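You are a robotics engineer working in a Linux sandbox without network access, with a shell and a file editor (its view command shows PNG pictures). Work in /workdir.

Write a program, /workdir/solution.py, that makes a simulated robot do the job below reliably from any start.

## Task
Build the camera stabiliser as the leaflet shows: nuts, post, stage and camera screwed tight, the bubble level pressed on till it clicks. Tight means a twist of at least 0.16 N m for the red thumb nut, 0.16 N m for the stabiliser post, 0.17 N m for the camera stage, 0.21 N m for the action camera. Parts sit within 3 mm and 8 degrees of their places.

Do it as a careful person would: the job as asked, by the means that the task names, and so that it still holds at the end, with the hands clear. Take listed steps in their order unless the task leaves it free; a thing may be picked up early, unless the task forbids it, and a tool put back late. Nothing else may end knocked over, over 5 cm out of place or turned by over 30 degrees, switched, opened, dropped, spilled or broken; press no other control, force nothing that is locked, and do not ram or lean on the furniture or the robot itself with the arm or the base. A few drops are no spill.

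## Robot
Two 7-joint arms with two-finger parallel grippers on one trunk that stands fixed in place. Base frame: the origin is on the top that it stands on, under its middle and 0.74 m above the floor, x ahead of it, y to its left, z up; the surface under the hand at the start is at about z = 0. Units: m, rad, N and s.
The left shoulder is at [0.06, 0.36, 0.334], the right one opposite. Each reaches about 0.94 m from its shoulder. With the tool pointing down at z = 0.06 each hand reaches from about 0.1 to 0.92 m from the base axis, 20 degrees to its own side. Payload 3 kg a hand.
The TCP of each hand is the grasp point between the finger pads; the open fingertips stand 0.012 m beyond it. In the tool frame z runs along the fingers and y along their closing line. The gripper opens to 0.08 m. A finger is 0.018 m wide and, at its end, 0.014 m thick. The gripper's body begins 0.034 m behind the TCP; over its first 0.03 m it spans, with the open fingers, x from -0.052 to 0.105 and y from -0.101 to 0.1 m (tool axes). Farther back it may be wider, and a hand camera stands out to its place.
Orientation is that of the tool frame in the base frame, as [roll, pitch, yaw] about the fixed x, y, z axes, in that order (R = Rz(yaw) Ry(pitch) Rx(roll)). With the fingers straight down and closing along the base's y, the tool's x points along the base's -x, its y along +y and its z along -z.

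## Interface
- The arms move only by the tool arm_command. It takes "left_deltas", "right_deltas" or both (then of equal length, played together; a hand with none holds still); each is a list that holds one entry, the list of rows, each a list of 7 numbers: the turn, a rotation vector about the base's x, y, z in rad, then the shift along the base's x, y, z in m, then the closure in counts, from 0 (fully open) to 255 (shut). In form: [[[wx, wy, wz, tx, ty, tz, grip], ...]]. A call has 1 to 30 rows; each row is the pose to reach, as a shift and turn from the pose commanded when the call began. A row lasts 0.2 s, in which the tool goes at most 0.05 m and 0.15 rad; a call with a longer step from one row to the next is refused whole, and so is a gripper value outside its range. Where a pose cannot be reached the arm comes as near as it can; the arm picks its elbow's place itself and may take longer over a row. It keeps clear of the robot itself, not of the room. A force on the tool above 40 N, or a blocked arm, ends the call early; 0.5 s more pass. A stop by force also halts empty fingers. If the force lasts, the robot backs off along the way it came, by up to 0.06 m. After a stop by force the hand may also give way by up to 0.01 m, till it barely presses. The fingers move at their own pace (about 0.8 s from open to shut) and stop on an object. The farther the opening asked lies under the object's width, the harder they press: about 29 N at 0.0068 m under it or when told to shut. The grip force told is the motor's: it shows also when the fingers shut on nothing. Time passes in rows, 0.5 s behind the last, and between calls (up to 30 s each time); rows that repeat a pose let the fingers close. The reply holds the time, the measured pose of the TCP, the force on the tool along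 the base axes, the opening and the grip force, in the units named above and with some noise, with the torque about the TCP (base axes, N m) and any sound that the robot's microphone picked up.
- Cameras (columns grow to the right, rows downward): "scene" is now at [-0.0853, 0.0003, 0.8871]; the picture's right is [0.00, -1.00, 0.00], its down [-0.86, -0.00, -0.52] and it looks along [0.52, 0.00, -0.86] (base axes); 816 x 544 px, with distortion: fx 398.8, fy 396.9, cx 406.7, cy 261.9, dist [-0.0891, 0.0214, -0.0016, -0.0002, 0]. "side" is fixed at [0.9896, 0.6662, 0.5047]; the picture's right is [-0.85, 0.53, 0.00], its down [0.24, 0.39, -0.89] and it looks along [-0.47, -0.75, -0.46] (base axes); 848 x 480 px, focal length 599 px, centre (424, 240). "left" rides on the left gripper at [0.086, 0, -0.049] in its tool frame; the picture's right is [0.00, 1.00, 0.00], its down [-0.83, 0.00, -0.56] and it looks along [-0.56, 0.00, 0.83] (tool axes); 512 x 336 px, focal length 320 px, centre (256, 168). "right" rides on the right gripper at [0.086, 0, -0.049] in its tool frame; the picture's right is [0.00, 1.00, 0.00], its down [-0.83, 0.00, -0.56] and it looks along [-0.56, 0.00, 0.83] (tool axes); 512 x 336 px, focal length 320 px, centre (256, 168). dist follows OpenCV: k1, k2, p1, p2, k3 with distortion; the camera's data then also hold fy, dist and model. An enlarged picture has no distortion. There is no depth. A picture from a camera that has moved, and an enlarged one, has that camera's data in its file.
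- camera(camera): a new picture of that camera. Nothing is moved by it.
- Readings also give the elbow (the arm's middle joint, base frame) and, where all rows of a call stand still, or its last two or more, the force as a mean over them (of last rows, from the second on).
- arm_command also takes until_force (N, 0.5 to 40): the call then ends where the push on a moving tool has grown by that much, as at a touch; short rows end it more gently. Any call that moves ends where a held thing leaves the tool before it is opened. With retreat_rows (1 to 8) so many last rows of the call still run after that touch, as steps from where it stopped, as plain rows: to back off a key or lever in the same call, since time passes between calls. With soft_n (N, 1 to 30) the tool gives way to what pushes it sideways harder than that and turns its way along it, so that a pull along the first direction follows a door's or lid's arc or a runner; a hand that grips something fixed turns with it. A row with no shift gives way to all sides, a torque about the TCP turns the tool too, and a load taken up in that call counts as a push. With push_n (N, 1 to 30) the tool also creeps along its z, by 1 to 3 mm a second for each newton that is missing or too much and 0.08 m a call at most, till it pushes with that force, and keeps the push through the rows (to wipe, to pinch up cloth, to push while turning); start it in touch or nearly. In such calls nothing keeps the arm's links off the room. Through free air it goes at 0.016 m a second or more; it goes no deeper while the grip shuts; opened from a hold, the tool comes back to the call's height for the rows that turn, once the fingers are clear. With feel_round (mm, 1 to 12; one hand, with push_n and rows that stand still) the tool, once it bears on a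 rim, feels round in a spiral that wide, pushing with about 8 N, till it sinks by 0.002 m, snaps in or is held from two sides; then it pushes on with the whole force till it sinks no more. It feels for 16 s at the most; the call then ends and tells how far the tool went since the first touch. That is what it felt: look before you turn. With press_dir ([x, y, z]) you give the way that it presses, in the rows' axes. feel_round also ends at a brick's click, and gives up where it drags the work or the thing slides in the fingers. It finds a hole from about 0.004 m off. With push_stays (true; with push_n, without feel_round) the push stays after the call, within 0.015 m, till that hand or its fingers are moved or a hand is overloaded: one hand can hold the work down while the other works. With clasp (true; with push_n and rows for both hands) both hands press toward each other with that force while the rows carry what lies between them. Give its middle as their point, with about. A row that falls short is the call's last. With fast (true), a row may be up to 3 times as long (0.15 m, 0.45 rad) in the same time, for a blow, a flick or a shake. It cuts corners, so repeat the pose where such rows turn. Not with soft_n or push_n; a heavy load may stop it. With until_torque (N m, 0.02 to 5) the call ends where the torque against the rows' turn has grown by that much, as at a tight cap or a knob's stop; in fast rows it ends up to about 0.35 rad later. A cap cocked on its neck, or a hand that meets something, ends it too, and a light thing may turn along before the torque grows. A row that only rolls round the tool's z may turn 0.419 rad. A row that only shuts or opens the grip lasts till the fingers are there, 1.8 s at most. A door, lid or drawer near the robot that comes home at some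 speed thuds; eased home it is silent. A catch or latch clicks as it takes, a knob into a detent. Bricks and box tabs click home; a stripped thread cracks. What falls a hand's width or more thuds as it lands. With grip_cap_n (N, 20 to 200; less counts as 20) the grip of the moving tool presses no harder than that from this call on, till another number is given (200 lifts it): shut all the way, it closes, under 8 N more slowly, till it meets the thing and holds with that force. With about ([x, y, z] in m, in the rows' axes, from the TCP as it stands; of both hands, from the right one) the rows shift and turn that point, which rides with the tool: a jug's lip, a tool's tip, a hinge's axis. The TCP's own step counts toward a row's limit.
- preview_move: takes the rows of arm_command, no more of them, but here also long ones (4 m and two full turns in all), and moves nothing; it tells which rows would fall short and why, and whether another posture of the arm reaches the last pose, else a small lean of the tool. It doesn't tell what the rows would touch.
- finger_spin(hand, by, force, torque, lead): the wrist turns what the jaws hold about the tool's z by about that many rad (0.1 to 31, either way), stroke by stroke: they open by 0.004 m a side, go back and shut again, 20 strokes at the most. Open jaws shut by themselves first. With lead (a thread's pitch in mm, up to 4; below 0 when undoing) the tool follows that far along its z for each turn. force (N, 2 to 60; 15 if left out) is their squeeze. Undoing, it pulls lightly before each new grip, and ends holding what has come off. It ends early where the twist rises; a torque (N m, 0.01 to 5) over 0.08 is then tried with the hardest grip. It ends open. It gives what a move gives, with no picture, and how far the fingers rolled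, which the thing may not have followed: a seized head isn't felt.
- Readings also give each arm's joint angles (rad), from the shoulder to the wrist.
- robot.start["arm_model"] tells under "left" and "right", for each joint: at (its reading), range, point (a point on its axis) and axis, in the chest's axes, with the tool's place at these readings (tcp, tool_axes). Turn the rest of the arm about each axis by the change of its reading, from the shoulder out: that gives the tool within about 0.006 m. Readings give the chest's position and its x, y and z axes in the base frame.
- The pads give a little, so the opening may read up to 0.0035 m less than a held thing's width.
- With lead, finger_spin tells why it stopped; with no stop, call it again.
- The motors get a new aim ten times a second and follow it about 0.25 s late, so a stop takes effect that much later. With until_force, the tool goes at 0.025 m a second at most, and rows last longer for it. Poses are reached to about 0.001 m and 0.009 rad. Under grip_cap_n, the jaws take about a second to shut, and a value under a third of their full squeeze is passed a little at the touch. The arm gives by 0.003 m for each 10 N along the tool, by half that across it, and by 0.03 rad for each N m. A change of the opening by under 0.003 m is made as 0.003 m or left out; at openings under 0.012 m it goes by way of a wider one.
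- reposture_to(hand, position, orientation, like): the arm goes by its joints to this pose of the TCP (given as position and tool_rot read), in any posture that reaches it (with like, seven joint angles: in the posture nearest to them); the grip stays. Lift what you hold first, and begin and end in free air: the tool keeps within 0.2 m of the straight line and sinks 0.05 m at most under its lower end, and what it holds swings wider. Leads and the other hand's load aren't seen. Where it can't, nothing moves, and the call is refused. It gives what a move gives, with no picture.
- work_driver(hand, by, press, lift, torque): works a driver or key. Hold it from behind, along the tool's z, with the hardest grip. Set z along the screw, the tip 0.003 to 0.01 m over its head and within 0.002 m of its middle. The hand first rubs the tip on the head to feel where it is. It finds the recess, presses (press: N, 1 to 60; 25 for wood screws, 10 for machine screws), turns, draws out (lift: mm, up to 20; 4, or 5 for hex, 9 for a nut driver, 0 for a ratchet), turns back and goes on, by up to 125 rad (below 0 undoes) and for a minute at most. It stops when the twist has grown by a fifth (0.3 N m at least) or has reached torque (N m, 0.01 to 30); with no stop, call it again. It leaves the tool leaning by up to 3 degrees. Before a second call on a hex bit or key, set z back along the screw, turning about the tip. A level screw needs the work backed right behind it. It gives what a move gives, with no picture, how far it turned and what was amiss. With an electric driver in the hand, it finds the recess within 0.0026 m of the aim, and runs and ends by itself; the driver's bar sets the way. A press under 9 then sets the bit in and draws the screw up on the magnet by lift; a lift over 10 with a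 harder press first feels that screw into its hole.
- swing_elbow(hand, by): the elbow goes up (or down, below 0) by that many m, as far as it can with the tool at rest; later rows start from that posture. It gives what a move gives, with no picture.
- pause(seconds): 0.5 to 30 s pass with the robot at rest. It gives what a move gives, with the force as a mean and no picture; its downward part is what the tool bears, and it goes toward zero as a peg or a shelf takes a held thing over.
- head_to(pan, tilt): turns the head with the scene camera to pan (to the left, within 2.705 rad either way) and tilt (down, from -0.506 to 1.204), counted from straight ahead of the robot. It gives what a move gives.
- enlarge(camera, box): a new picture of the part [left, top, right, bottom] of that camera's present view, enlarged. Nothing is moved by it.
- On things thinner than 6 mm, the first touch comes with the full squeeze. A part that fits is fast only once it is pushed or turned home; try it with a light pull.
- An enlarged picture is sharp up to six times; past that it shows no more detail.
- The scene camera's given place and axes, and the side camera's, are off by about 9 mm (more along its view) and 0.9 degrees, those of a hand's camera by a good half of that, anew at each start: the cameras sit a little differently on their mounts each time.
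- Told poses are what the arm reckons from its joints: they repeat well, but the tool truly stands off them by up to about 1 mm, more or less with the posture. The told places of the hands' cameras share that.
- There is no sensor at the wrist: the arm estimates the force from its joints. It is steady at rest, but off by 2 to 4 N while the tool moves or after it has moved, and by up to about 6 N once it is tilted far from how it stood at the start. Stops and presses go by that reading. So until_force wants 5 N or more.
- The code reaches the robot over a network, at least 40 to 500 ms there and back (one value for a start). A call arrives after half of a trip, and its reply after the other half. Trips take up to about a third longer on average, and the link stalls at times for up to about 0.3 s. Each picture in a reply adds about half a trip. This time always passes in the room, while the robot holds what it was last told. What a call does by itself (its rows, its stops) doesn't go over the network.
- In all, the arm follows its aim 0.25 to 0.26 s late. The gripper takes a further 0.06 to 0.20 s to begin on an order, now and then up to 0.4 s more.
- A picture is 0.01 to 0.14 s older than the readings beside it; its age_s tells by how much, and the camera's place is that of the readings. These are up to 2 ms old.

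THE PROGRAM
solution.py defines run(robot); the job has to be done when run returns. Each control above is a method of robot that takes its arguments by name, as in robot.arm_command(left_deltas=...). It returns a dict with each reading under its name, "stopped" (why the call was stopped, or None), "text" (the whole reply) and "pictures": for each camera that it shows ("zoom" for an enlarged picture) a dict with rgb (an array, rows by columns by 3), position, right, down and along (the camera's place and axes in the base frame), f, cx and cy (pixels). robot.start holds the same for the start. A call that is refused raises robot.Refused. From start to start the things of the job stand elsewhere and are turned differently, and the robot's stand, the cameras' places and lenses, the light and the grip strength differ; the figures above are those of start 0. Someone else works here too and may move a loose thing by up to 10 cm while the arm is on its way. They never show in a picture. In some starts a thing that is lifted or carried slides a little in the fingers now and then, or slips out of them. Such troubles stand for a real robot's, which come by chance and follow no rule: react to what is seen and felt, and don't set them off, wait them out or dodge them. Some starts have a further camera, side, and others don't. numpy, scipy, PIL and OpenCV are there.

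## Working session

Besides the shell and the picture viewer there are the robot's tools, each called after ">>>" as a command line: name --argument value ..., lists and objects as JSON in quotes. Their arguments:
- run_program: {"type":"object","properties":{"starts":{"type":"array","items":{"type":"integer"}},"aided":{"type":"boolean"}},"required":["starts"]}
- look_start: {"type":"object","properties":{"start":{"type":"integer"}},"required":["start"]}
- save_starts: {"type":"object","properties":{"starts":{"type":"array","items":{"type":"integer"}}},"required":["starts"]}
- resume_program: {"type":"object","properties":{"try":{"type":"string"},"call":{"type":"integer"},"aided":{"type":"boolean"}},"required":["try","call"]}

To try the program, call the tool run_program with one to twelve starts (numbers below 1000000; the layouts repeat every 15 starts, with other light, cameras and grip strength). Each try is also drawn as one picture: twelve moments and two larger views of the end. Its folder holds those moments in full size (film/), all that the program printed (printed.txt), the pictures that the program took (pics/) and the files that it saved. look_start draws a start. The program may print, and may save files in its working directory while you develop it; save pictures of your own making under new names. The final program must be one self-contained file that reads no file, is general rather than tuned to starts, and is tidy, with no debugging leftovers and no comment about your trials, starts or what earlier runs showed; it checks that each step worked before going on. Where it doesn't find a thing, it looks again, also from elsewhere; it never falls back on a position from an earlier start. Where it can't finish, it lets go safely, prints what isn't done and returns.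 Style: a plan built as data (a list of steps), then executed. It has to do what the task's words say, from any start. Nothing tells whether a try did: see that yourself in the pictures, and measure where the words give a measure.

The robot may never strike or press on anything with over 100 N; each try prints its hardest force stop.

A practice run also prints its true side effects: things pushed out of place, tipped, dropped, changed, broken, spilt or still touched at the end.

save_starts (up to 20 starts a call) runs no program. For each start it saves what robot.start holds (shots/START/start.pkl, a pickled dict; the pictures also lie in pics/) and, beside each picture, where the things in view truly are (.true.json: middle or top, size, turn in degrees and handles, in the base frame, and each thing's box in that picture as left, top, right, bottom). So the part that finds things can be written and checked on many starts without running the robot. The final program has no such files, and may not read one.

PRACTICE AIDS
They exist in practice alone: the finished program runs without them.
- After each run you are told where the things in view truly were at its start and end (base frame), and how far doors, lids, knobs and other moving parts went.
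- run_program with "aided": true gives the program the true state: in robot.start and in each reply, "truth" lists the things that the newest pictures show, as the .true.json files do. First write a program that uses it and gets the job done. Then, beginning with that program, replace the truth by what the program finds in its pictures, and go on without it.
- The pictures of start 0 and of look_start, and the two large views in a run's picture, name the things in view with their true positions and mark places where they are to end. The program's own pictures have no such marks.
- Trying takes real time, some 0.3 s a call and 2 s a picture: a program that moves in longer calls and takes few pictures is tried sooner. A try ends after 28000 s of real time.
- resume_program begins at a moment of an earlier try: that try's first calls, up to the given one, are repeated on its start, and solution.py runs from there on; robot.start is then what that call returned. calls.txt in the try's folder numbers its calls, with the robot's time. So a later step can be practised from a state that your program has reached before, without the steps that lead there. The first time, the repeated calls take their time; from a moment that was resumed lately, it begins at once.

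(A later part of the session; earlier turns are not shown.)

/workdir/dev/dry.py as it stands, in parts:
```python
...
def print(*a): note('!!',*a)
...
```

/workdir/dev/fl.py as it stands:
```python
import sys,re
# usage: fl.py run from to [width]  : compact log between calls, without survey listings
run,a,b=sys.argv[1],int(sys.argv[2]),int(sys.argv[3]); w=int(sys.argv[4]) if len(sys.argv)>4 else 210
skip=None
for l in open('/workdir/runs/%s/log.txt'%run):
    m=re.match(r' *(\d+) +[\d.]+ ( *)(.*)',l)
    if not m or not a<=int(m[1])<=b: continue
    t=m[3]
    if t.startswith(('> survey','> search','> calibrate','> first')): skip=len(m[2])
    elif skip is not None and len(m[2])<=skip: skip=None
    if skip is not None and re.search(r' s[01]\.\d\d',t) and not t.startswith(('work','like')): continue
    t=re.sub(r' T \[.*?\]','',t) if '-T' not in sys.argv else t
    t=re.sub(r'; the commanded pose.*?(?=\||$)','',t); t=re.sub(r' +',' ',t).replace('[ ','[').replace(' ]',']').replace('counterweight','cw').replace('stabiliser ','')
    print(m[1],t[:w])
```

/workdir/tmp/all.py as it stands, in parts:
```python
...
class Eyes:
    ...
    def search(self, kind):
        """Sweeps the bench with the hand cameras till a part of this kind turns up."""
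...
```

```bash
cd /workdir && python dev/fl.py 023_start35 100 232 200 | grep -v " work 0" | cut -c1-200 | head -150
```

```text
100 . l n11 g255 p [492.8 0.5 226.6] yaw -14.9 tilt 0.5 F [1.0, -0.6, -2.2] gap 14.1 gf 39 el 0.63 q [0.6 0.2 0.1 2.1 -0. 0.8 0.4] 
101 . l n4 g255 p [493.1 0.6 226.2] yaw 69.6 tilt 0.5 F [0.7, 0.2, -0.1] gap 14.1 gf 38 el 0.63 q 
101 > thread_on left 
101 > line_up left 
102 likeness measure_load 0.58 post [493.6 2.3 81.4] yaw 160.2 tilt 0.2 s0.50 | err [0.3 0.2 0.9] true yaw -109.0 tilt 0
103 . l n1 g255 p [495.1 1. 226.7] yaw 70.2 tilt 1.4 F [0.7, 0.2, -0.6] gap 14.1 gf 39 el 0.63 q 
104 likeness measure_load 0.60 post [496.9 6.4 82.3] yaw 160.3 tilt 1.6 s0.50 | err [-0. 0.2 1.8] true yaw -109.0 tilt 1
105 . l n1 g255 p [495.2 1. 226.8] yaw 70.2 tilt 1.3 F [0.7, 0.1, -0.7] gap 14.1 gf 39 el 0.63 q 
106 likeness measure_load 0.61 post [496.9 6.2 82.1] yaw 160.2 tilt 1.6 s0.50 | err [-0.1 0.2 1.6] true yaw -109.0 tilt 1
107 . l n1 g255 p [495.2 1. 226.8] yaw 70.2 tilt 1.3 F [0.7, 0.1, -0.7] gap 14.1 gf 38 el 0.63 q 
107 tip [494.6 1.9 35.5] home [495.1 0.4 170.2] yaw -109.8 tilt 178.9 load [1.4 1.9 146.2] yaw 90.0 tilt 178.9 foot [494.6 2. 12.] yaw 90.3 tilt 0.0
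108 . l n5 g255 p [494.8 0.8 184.6] yaw 70.2 tilt 1.3 F [-0.2, -0.4, -1.1] gap 14.1 gf 39 el 0.62 q 
109 . l n4 g255 p [494.7 0.1 184.9] yaw 70.2 tilt 1.3 F [0.7, -0.3, -0.7] gap 14.1 gf 39 el 0.62 q 
110 . l n3 g255 _force=8 p [495.1 -0.3 182.] yaw 70.2 tilt 1.3 F [-0.2, 0.1, 1.1] gap 14.1 gf 39 el 0.62 q stopped in row 3: F was asked
111 . l n5 g255 p [494.6 0.3 226.7] yaw 70.2 tilt 1.3 F [-0.6, 0.0, -1.0] gap 14.1 gf 39 el 0.63 q 
111 > line_up left 
112 likeness measure_load 0.63 post [496. 5.9 82.] yaw 160.2 tilt 1.6 s0.50 | err [0.4 0.7 1.5] true yaw -109.0 tilt 1
113 . l n1 g255 p [494.7 0.3 226.5] yaw 70.2 tilt 1.3 F [-0.6, 0.0, -0.9] gap 14.1 gf 39 el 0.63 q 
114 likeness measure_load 0.64 post [496.1 5.9 81.9] yaw 160.2 tilt 1.6 s0.50 | err [0.4 0.7 1.4] true yaw -109.0 tilt 1
115 . l n1 g255 p [494.7 0.3 226.6] yaw 70.2 tilt 1.3 F [-0.6, 0.0, -0.8] gap 14.1 gf 39 el 0.63 q 
116 likeness measure_load 0.66 post [496.2 5.7 81.9] yaw 160.2 tilt 1.5 s0.50 | err [0.5 0.6 1.4] true yaw -109.0 tilt 1
117 . l n1 g255 p [494.7 0.3 226.6] yaw 70.2 tilt 1.3 F [-0.6, 0.0, -0.8] gap 14.1 gf 39 el 0.63 q 
117 tip [494.7 2.2 35.5] home [495.2 0.7 170.] yaw -109.8 tilt 178.8 load [1.5 2.3 146.] yaw 90.0 tilt 178.8 foot [494.7 2.1 12.] yaw 90.3 tilt 0.0
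118 . l n5 g255 p [495. 1. 184.] yaw 70.2 tilt 1.3 F [0.5, 0.6, -1.1] gap 14.1 gf 39 el 0.62 q 
119 . l n4 g255 p [496.1 0. 183.8] yaw 70.2 tilt 1.3 F [1.1, 0.8, -1.0] gap 14.1 gf 39 el 0.62 q 
120 . l n4 g255 p [495.3 -0. 184.5] yaw 70.2 tilt 1.3 F [-0.2, -0.1, -2.2] gap 14.1 gf 39 el 0.62 q 
121 . l n3 g255 _force=8 p [495. 0.3 181.7] yaw 70.2 tilt 1.2 F [0.7, -0.2, -0.2] gap 14.1 gf 39 el 0.62 q stopped in row 3: F was asked
122 . l n3 g255 push_n=8 _round=4 p [495. 0.3 180.8] yaw 69.0 tilt 1.1 F [0.4, -0.5, 6.7] gap 14.1 gf 39 el 0.62 q the left tool went since the first touch: [-0.0003, 0.0003, -0.001]
123 . l n3 g255 _force=8 p [494.3 0.5 180.8] yaw 69.7 tilt 1.2 F [-0.4, 0.3, 0.5] gap 14.1 gf 39 el 0.62 q stopped in row 3: F was asked
124 . l n5 g255 p [494.1 1.6 226.5] yaw 70.1 tilt 1.1 F [-0.4, 0.0, -1.9] gap 14.1 gf 39 el 0.63 q 
124 > line_up left 
125 likeness measure_load 0.62 post [496.1 5.7 82.7] yaw 160.1 tilt 1.1 s0.50 | err [0.3 0.4 1.2] true yaw -108.0 tilt 1
126 . l n1 g255 p [494.1 1.8 225.4] yaw 71.2 tilt 1.9 F [-0.1, -0.9, -1.6] gap 14.1 gf 39 el 0.63 q 
127 likeness measure_load 0.62 post [494.9 8.4 81.9] yaw 161.2 tilt 1.8 s0.50 | err [-0.5 0.9 1.4] true yaw -106.0 tilt 2
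128 . l n1 g255 p [494.2 2.3 225.2] yaw 72.2 tilt 1.8 F [-0.5, -0.5, -1.3] gap 14.1 gf 39 el 0.63 q 
129 likeness measure_load 0.60 post [495.1 8.3 81.9] yaw 162.2 tilt 1.8 s0.50 | err [-0.3 0.7 1.3] true yaw -105.0 tilt 2
130 . l n1 g255 p [494.4 1.7 224.9] yaw 73.2 tilt 1.9 F [-0.4, -0.1, -1.4] gap 14.1 gf 39 el 0.63 q 
130 tip [494.7 1.8 35.5] home [495.3 0.4 168.8] yaw -107.8 tilt 178.6 load [2.2 1.2 144.8] yaw 90.0 tilt 178.6 foot [494.7 1.8 12.] yaw 90.3 tilt 0.0
131 . l n5 g255 p [494.9 1.8 183.4] yaw 73.2 tilt 1.8 F [-0.1, 0.3, -1.3] gap 14.1 gf 39 el 0.62 q 
132 . l n4 g255 p [495.4 -0.4 183.] yaw 73.2 tilt 1.8 F [-0.9, -0.4, -1.8] gap 14.1 gf 39 el 0.62 q 
133 . l n4 g255 p [495.3 -0.4 183.] yaw 73.2 tilt 1.8 F [-0.5, 0.1, -0.8] gap 14.1 gf 39 el 0.62 q 
134 . l n3 g255 _force=8 p [495.4 -0.8 180.6] yaw 73.2 tilt 1.8 F [0.2, 0.5, 0.2] gap 14.1 gf 39 el 0.62 q stopped in row 3: F was asked
135 . l n3 g255 push_n=8 _round=5 p [491.1 1.7 179.2] yaw 73.2 tilt 1.3 F [1.9, -2.3, 6.8] gap 13.8 gf 39 el 0.62 q the left tool went since the first touch: [-0.0046, 0.0027, -0.0015]
136 . l n3 g255 _force=8 p [490.7 2.9 179.2] yaw 73.2 tilt 1.7 F [-0.1, -0.7, 0.9] gap 13.8 gf 40 el 0.62 q stopped in row 3: F was asked
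137 . l n5 g255 p [490. 3.8 225.4] yaw 73.2 tilt 1.6 F [-0.1, -0.6, -0.4] gap 13.8 gf 39 el 0.63 q 
137 > line_up left 
138 likeness measure_load 0.59 post [491.9 7.5 83.9] yaw 163.2 tilt 1.0 s0.50 | err [0.2 0.3 1.3] true yaw -98.0 tilt 1
139 . l n1 g255 p [494.6 2.1 223.3] yaw 73.1 tilt 2.7 F [0.6, -0.4, -1.0] gap 13.8 gf 39 el 0.63 q 
140 likeness measure_load 0.60 post [495. 8.4 82.1] yaw 163.2 tilt 1.9 s0.50 | err [0.1 -0.4 1.5] true yaw -98.0 tilt 2
141 . l n1 g255 p [494.9 2.2 223.6] yaw 73.1 tilt 2.6 F [0.7, -0.5, -0.9] gap 13.8 gf 40 el 0.63 q 
142 likeness measure_load 0.62 post [494.8 8.4 81.9] yaw 163.2 tilt 2.0 s0.50 | err [-0.1 -0.4 1.4] true yaw -98.0 tilt 2
143 . l n1 g255 p [495. 2.2 223.4] yaw 73.1 tilt 2.6 F [0.7, -0.5, -0.9] gap 13.8 gf 39 el 0.63 q 
143 tip [494.8 1.7 35.5] home [495.5 0.4 167.] yaw -106.8 tilt 178.1 load [3.7 -0.1 142.9] yaw 89.9 tilt 178.1 foot [494.8 1.7 12.] yaw 90.3 tilt 0.0
144 . l n5 g255 p [494.8 2. 181.1] yaw 73.1 tilt 2.6 F [-0.3, -0.1, -0.1] gap 13.8 gf 39 el 0.62 q 
145 . l n4 g255 p [495.5 -0.4 181.7] yaw 73.1 tilt 2.6 F [0.1, -0.5, 0.1] gap 13.8 gf 39 el 0.62 q 
146 . l n4 g255 p [497.2 -0.7 181.2] yaw 73.1 tilt 2.6 F [0.4, -0.4, 0.3] gap 13.8 gf 39 el 0.62 q 
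147 . l n3 g255 _force=8 p [497.3 -0.8 179.1] yaw 73.1 tilt 2.6 F [0.1, -0.4, 1.4] gap 13.8 gf 39 el 0.62 q stopped in row 3: F was asked
148 . l n3 g255 push_n=8 _round=6 p [491.8 0.5 177.9] yaw 73.2 tilt 1.9 F [2.1, -2.0, 6.5] gap 13.8 gf 39 el 0.62 q the left tool went since the first touch: [-0.0056, 0.0015, -0.0012]
149 . l n3 g255 _force=8 p [491. 1.2 177.9] yaw 73.2 tilt 2.6 F [0.9, 0.4, 1.2] gap 13.8 gf 40 el 0.62 q stopped in row 3: F was asked
150 . l n5 g255 p [489.6 2.5 223.2] yaw 73.2 tilt 2.5 F [-0.4, 1.1, -1.1] gap 13.8 gf 40 el 0.63 q 
150 FAILED the post does not go onto its pin
150 > free_hands
151 . l n5 g255 p [489.9 1.9 270.1] yaw 73.2 tilt 3.1 F [1.0, 0.0, -1.7] gap 13.8 gf 39 el 0.64 q 
151 > lay_down left
152 . l n6 g255 p [568.3 169.2 191.1] yaw 73.5 tilt 1.8 F [0.2, 1.3, -1.0] gap 13.8 gf 39 el 0.63 q 
153 . l n4 g255 _force=8 p [568.2 168.9 156.] yaw 73.5 tilt 1.8 F [0.1, 1.3, -0.8] gap 13.8 gf 39 el 0.62 q 
154 . l n1 g172 p [568.2 168.9 156.1] yaw 73.5 tilt 1.8 F [0.1, 1.3, -0.2] gap 25.8 gf 0 el 0.62 q 
155 . l n3 g172 p [568.2 167.3 211.1] yaw 73.5 tilt 1.8 F [-0.2, 0.1, -1.3] gap 25.8 gf 0 el 0.63 q 
155 > survey
156 . l n5 g172 p [567.6 167.3 379.9] yaw 73.5 tilt 1.8 F [0.5, 0.5, -1.1] gap 25.8 gf 0 el 0.65 q 
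157 . l repo n1 g0 p [359.9 620.4 359.7] yaw 34.5 tilt 0.2 F [0.1, 0.7, 0.1] gap 25.8 gf 0 el 0.65 q 
159 === STEP 4 screw on the post wall 615
159 > fetch 
159 > examine left post
160 . l n12 g0 p [490.4 172.7 289.5] yaw -0.1 tilt 0.3 F [1.0, 0.7, -0.2] gap 79.8 gf 0 el 0.66 q [0.1 -0.2 0.3 2.4 0.1 0.9 0.4] 
162 . l n13 g0 p [568.3 230.2 256.9] yaw -90.3 tilt 0.1 F [-0.2, -0.5, -1.0] gap 79.8 gf 0 el 0.65 q [0.1 0. 0.1 2.2 -0. 0.9 -1.3] 
163 post [568.9 173.6 12.] yaw -0.7 tilt 0.0 s0.56 | err [0.9 1.6 -0.5] true yaw -95.0 tilt 0
163 > grip left post 
164 . l n3 g165 p [568.5 172.8 212.8] yaw -90.8 tilt 0.1 F [0.0, 0.2, 0.8] gap 28.5 gf 0 el 0.64 q 
165 likeness grip 0.56 post [568.9 173.5 12.1] yaw -0.7 tilt 0.0 s0.56 | err [0.9 1.5 -0.4] true yaw -95.0 tilt 0
166 . l n1 g165 p [568.9 172.7 203.1] yaw -90.8 tilt 0.1 F [1.2, -0.8, 0.7] gap 28.5 gf 0 el 0.63 q 
167 . l n5 g165 _force=8 p [568.8 173. 157.8] yaw -90.8 tilt 0.1 F [-0.1, 0.8, -0.3] gap 28.5 gf 0 el 0.62 q 
168 . l n1 g255 p [568.8 173. 158.] yaw -90.8 tilt 0.1 F [-0.1, 0.8, -0.2] gap 13.8 gf 39 el 0.62 q 
168 grasp [568.9 173.6 158.] yaw 89.3 tilt 180.0 gap 28 margin 18 cost 0.00 load [0.2 -0. 145.9] yaw 89.9 tilt 179.9
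168 > lift left post
169 likeness measure_load 0.58 post [569.2 171.7 13.3] yaw -0.7 tilt 1.3 s0.56 | err [0.9 1.5 0.8] true yaw -95.0 tilt 0
170 . l n3 g255 p [568.8 173. 178.2] yaw -90.8 tilt 0.1 F [0.0, 0.0, -0.7] gap 13.8 gf 39 el 0.63 q 
171 . l n2 g255 p [568.4 173.2 213.5] yaw -90.8 tilt 0.1 F [0.8, 0.4, 0.0] gap 13.8 gf 39 el 0.64 q 
171 illusion [-0.7 0. -1.2] [0. -1.4 0.] known [0.2 1.4 145.9] yaw 89.9 tilt 179.8
172 . l n6 g255 p [492.9 0.6 226.5] yaw -90.0 tilt 0.1 F [0.1, 0.0, -0.4] gap 13.8 gf 38 el 0.63 q 
173 . l n7 g255 p [493.9 1.4 226.9] yaw 67.3 tilt 0.4 F [0.1, 0.3, -0.1] gap 13.8 gf 40 el 0.63 q 
173 > thread_on left 
173 > line_up left 
174 likeness measure_load 0.63 post [493. 2.1 81.9] yaw 157.3 tilt 0.2 s0.56 | err [0.1 -0.2 1.4] true yaw 63.0 tilt 0
175 . l n1 g255 p [495.3 1.4 227.] yaw 67.3 tilt 0.8 F [-0.2, -0.4, -0.7] gap 13.8 gf 39 el 0.63 q 
176 likeness measure_load 0.58 post [496.4 5.4 82.3] yaw 157.3 tilt 1.2 s0.56 | err [-0.3 0.7 1.7] true yaw 63.0 tilt 1
176 tip [494.7 2. 35.5] home [495.4 1.1 170.4] yaw -112.7 tilt 178.9 load [2.1 1.5 146.4] yaw 89.9 tilt 178.9 foot [494.7 2. 12.] yaw 90.3 tilt 0.0
177 . l n5 g255 p [495.5 1. 184.4] yaw 67.2 tilt 0.8 F [-0.3, 0.4, -0.5] gap 13.8 gf 39 el 0.62 q 
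178 . l n4 g255 p [495.5 1.2 185.1] yaw 67.3 tilt 0.8 F [0.2, -0.4, -0.8] gap 13.8 gf 40 el 0.62 q 
179 . l n4 g255 p [495.5 1.2 185.1] yaw 67.3 tilt 0.8 F [0.7, 0.2, -0.3] gap 13.8 gf 39 el 0.62 q 
180 . l n3 g255 _force=8 p [495.7 1.3 182.1] yaw 67.2 tilt 0.8 F [0.1, 0.8, 0.7] gap 13.8 gf 39 el 0.62 q stopped in row 2: F was asked
181 . l n5 g255 p [496. 1.4 227.] yaw 67.3 tilt 0.8 F [0.0, -0.1, -0.7] gap 13.8 gf 38 el 0.63 q 
181 > line_up left 
182 likeness measure_load 0.61 post [497. 5.5 82.1] yaw 157.3 tilt 1.3 s0.56 | err [0.5 -0.2 1.6] true yaw 62.0 tilt 1
183 . l n1 g255 p [496. 1.3 226.8] yaw 67.3 tilt 0.8 F [0.0, -0.1, -0.6] gap 13.8 gf 38 el 0.63 q 
184 likeness measure_load 0.60 post [496.9 5.4 82.1] yaw 157.3 tilt 1.2 s0.56 | err [0.4 -0.3 1.5] true yaw 62.0 tilt 1
185 . l n1 g255 p [496. 1.4 226.8] yaw 67.3 tilt 0.8 F [0.0, -0.1, -0.6] gap 13.8 gf 39 el 0.63 q 
186 likeness measure_load 0.59 post [496.9 5.6 82.1] yaw 157.3 tilt 1.4 s0.56 | err [0.4 -0.3 1.6] true yaw 62.0 tilt 1
187 . l n1 g255 p [496. 1.4 226.8] yaw 67.3 tilt 0.8 F [0.0, -0.2, -0.6] gap 13.8 gf 39 el 0.63 q 
187 tip [494.7 1.7 35.5] home [495.4 1. 170.1] yaw -112.8 tilt 179.0 load [2. 1.8 146.1] yaw 89.9 tilt 179.0 foot [494.7 1.7 12.] yaw 90.2 tilt 0.0
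188 . l n5 g255 p [495.5 1. 183.9] yaw 67.2 tilt 0.8 F [-0.6, 0.3, -0.5] gap 13.8 gf 39 el 0.62 q 
189 . l n4 g255 p [496.2 1.6 184.4] yaw 67.3 tilt 0.8 F [-0.3, -0.6, -1.5] gap 13.8 gf 39 el 0.62 q 
190 . l n4 g255 p [496.1 1.5 184.3] yaw 67.2 tilt 0.8 F [-0.3, -0.9, -0.6] gap 13.8 gf 39 el 0.62 q 
191 . l n3 g255 _force=8 p [496. 0.9 181.8] yaw 67.2 tilt 0.8 F [0.2, -0.9, 0.5] gap 13.8 gf 39 el 0.62 q stopped in row 3: F was asked
192 . l n3 g255 push_n=8 _round=4 p [496.4 1.8 180.9] yaw 67.5 tilt 0.6 F [0.8, -2.2, 7.0] gap 13.8 gf 39 el 0.62 q the left tool went since the first touch: [0.0002, 0.001, -0.001]
193 . l n3 g255 _force=8 p [496.1 2.2 180.8] yaw 67.2 tilt 0.7 F [0.5, -0.4, 0.5] gap 13.8 gf 39 el 0.62 q stopped in row 3: F was asked
194 . l n5 g255 p [495.5 3.3 226.9] yaw 67.3 tilt 0.9 F [0.1, 0.5, -1.1] gap 13.8 gf 39 el 0.63 q 
194 > line_up left 
195 likeness measure_load 0.63 post [496.4 7.3 83.2] yaw 157.3 tilt 0.9 s0.56 | err [0.1 1. 0.7] true yaw 56.0 tilt 1
196 . l n1 g255 p [494.5 1.9 225.2] yaw 66.7 tilt 1.9 F [-0.3, -0.2, -0.9] gap 13.8 gf 40 el 0.63 q 
197 likeness measure_load 0.63 post [495.5 8.1 81.8] yaw 156.8 tilt 1.9 s0.56 | err [0. 0.5 1.3] true yaw 56.0 tilt 2
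198 . l n1 g255 p [494.5 2. 225.2] yaw 66.2 tilt 1.8 F [-0.7, -0.3, -1.0] gap 13.8 gf 39 el 0.63 q 
199 likeness measure_load 0.59 post [495.7 8.3 81.8] yaw 156.3 tilt 1.9 s0.56 | err [0.2 0.6 1.2] true yaw 55.0 tilt 2
200 . l n1 g255 p [494.5 2.1 226.1] yaw 65.7 tilt 1.8 F [-0.9, 0.0, -1.2] gap 13.8 gf 39 el 0.63 q 
200 tip [495. 2. 35.5] home [495.5 0.8 169.] yaw -113.8 tilt 178.5 load [2.8 1.6 145.] yaw 89.9 tilt 178.5 foot [495. 2. 12.] yaw 90.2 tilt 0.0
201 . l n5 g255 p [494.4 1.7 183.2] yaw 65.7 tilt 1.8 F [-0.2, -0.4, -2.2] gap 13.8 gf 39 el 0.62 q 
202 . l n4 g255 p [496. 0.4 183.5] yaw 65.7 tilt 1.8 F [0.9, -0.5, -1.3] gap 13.8 gf 39 el 0.62 q 
203 . l n4 g255 p [496. -0.5 183.3] yaw 65.7 tilt 1.8 F [0.3, -0.4, -0.1] gap 13.8 gf 39 el 0.62 q 
204 . l n3 g255 _force=8 p [496.7 -0.2 180.8] yaw 65.7 tilt 1.8 F [0.1, -0.2, 0.8] gap 13.8 gf 39 el 0.62 q stopped in row 3: F was asked
205 . l n3 g255 push_n=8 _round=5 p [491.9 0.7 179.5] yaw 65.7 tilt 1.4 F [-0.2, -3.1, 5.6] gap 13.8 gf 39 el 0.62 q the left tool went since the first touch: [-0.0051, 0.0015, -0.0012]
206 . l n3 g255 _force=8 p [491.9 1.7 179.7] yaw 65.7 tilt 1.9 F [-1.0, -0.2, 0.0] gap 13.8 gf 39 el 0.62 q stopped in row 3: F was asked
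207 . l n5 g255 p [490.6 3.3 225.3] yaw 65.7 tilt 2.0 F [0.5, 0.3, -1.0] gap 13.8 gf 39 el 0.63 q 
207 > line_up left 
208 likeness measure_load 0.63 post [493. 7.6 82.9] yaw 155.8 tilt 1.4 s0.56 | err [-0.1 1. 1.3] true yaw 55.0 tilt 1
209 . l n1 g255 p [493.9 3. 223.8] yaw 65.7 tilt 3.0 F [0.2, 0.5, -1.0] gap 13.8 gf 39 el 0.63 q 
210 likeness measure_load 0.64 post [494.4 10.1 82.1] yaw 155.8 tilt 2.2 s0.56 | err [0.2 -0.1 1.6] true yaw 55.0 tilt 2
211 . l n1 g255 p [493.9 2.9 224.1] yaw 65.7 tilt 3.0 F [0.2, 0.5, -0.9] gap 13.8 gf 39 el 0.63 q 
212 likeness measure_load 0.62 post [494.3 10.2 82.3] yaw 155.9 tilt 2.3 s0.56 | err [0.1 -0.1 1.7] true yaw 55.0 tilt 2
213 . l n1 g255 p [493.9 2.9 224.1] yaw 65.7 tilt 3.0 F [0.2, 0.5, -0.9] gap 13.8 gf 39 el 0.63 q 
213 tip [494.8 1.8 35.5] home [495.3 0.6 167.7] yaw -114.3 tilt 177.9 load [4.3 0.5 143.6] yaw 89.8 tilt 177.9 foot [494.8 1.9 12.] yaw 90.2 tilt 0.0
214 . l n5 g255 p [494. 2.9 181.7] yaw 65.7 tilt 3.0 F [-0.1, 1.4, -1.3] gap 13.8 gf 39 el 0.62 q 
215 . l n4 g255 p [495.7 -0.7 182.1] yaw 65.7 tilt 3.0 F [0.3, 0.7, -1.8] gap 13.8 gf 39 el 0.62 q 
216 . l n4 g255 p [496.1 -1.4 181.4] yaw 65.7 tilt 3.0 F [0.8, 0.6, -1.3] gap 13.8 gf 39 el 0.62 q 
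217 . l n3 g255 _force=8 p [496.6 -1.7 179.5] yaw 65.7 tilt 2.9 F [0.8, 0.9, -0.7] gap 13.8 gf 40 el 0.62 q stopped in row 3: F was asked
218 . l n3 g255 push_n=8 _round=6 p [491.2 -0.7 178.2] yaw 65.7 tilt 2.2 F [0.5, -2.5, 5.8] gap 13.8 gf 39 el 0.62 q the left tool went since the first touch: [-0.0057, 0.0011, -0.0012]
219 . l n3 g255 _force=8 p [491. 0.7 178.3] yaw 65.7 tilt 2.7 F [-0.6, 0.9, -0.7] gap 13.8 gf 39 el 0.62 q stopped in row 3: F was asked
220 . l n5 g255 p [489.3 1.6 223.6] yaw 65.7 tilt 3.1 F [-0.9, 0.0, -1.3] gap 13.8 gf 39 el 0.63 q 
220 FAILED the post does not go onto its pin
220 > free_hands
221 . l n5 g255 p [489.7 1.4 271.4] yaw 65.7 tilt 3.0 F [1.0, -0.3, -0.9] gap 13.8 gf 39 el 0.64 q 
```

```bash
cd /workdir && cat > tmp/ill.py <<'E'
import re,glob,sys
for f in sorted(glob.glob('runs/02[013-9]_*/log.txt')+glob.glob('runs/03*_*/log.txt')):
    cur=None
    for l in open(f):
        if 'STEP' in l: step=l.split('STEP')[1].split('wall')[0].split()[-1]
        if ' illusion' in l: ill=re.sub(r' +',' ',l.split('illusion')[1].split('known')[0])
        if '> thread_on' in l: cur=[l.split()[0],step,ill,0,0]
        if cur and '> line_up' in l: cur[3]+=1
        if cur and '_round' in l: cur[4]+=1
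        if cur and re.search('FAILED|> turn_t|> sight|> push_to',l):
            if step in sys.argv[1:] or (len(sys.argv)==1 and cur[3]>1): print(f[5:-8],*cur,'FAIL'*('FAILED' in l))
            cur=None
E
python tmp/ill.py post; echo; python tmp/ill.py | grep -v post; ls runs/023_start35/v016* runs/023_start35/v017*
```

```text
020_start15 362 post  [ 0.7 0. -1.5] [ 0. -1.2 0. ]  4 3 
020_start17 373 post  [-1. 0. -1.5] [ 0. -1.2 0. ]  2 1 
020_start18 351 post  [ 0.6 0. -0.9] [ 0. -1.5 0. ]  1 0 
020_start19 416 post  [ 1.7 0. -1.8] [ 0. -1.2 0. ]  1 0 
020_start20 374 post  [-0.4 0. -1.2] [ 0. -1.4 0. ]  3 2 
020_start21 365 post  [-0.3 0. -0.9] [ 0. -1.5 0. ]  1 0 
020_start25 374 post  [-0.1 0. -2. ] [ 0. -1.1 0. ]  4 2 FAIL
023_start30 99 post  [ 1.4 0. -1.3] [ 0. -1.4 0. ]  3 1 
023_start31 101 post  [-0.3 0. -0.9] [ 0. -1.1 0. ]  4 3 
023_start35 101 post  [-0.4 0. -1. ] [ 0. -1.3 0. ]  4 3 FAIL
023_start35 173 post  [-0.7 0. -1.2] [ 0. -1.4 0. ]  4 3 FAIL
023_start35 243 post  [ 2.1 0. -1.1] [ 0. -1.3 0. ]  3 2 
023_start36 103 post  [-1.3 0. -1.3] [ 0. -1.3 0. ]  4 3 
023_start38 123 post  [-0.2 0. -1. ] [ 0. -1.2 0. ]  4 3 FAIL
023_start38 184 post  [ 0.2 0. -1.3] [ 0. -1.3 0. ]  4 3 
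023_start39 108 post  [-0.6 0. -1.3] [ 0. -1.3 0. ]  4 3 FAIL
023_start39 173 post  [ 1. 0. -1.1] [ 0. -1.2 0. ]  4 3 FAIL
023_start39 236 post  [-0.3 0. -1.4] [ 0. -1.3 0. ]  3 2 
023_start42 98 post  [-0.3 0. -1.6] [ 0. -1.2 0. ]  3 2 
023_start44 111 post  [ 0.8 0. -0.8] [ 0. -1.1 0. ]  1 0 

020_start17 264 nut  [ 1. 0. -2.] [ 0. -0.3 0. ]  2 0 FAIL
020_start17 294 nut  [ 1.8 0. -1.9] [ 0. -0.8 0. ]  2 1 
020_start18 252 nut  [ 1.3 0. -0.9] [0. 0.7 0. ]  2 1 
020_start19 128 counterweight  [ 1.8 0. -1.1] [0. 0. 0.]  2 0 
020_start19 227 nut  [ 0.4 0. -1.2] [0. 0.3 0. ]  2 1 
020_start19 307 nut  [-0.5 0. -0.8] [ 0. -0.5 0. ]  2 0 
020_start20 258 nut  [ 1.2 0. -1.3] [ 0. -0.2 0. ]  2 1 
020_start22 180 nut  [ 1.8 0. -1.7] [ 0. -0.3 0. ]  2 1 
020_start25 281 nut  [ 1.1 0. -1.6] [ 0. -0.3 0. ]  2 1 
023_start30 255 stage  [ 1.7 0. -1.2] [ 0. -0.3 0. ]  2 1 
023_start31 506 level  [ 1.4 0. -0. ] [ 0. -0.8 0. ]  2 1 
023_start35 358 stage  [0.1 0. 0.1] [ 0. -0.1 0. ]  2 1 
023_start35 462 camera  [ 1.4 0. -0.3] [0. 0.9 0. ]  2 0 
023_start38 441 camera  [ 2.2 0. -0.9] [0. 1.4 0. ]  3 1 
023_start39 76 counterweight  [-0.2 0. -1.3] [0. 1. 0.]  2 1 
023_start39 403 stage  [-0.3 0. -1. ] [ 0. -0. 0.]  2 1 
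023_start39 505 camera  [ 0.3 0. -1. ] [0. 3.6 0. ]  3 1 FAIL
023_start42 332 camera  [-0.2 0. -1.2] [0. 0.4 0. ]  2 1 
023_start44 82 counterweight  [ 1.7 0. -2.5] [ 0. -0.1 0. ]  2 0 
023_start44 168 stage  [ 1. 0. -0.9] [0. 0.2 0. ]  2 1 
runs/023_start35/v0163_40_examine.jpg
runs/023_start35/v0163_41_examine.jpg
runs/023_start35/v0168_42_grip.jpg
runs/023_start35/v0171_43_lift.jpg
runs/023_start35/v0176_44_line_up.jpg
runs/023_start35/v0176_45_line_up.jpg
```

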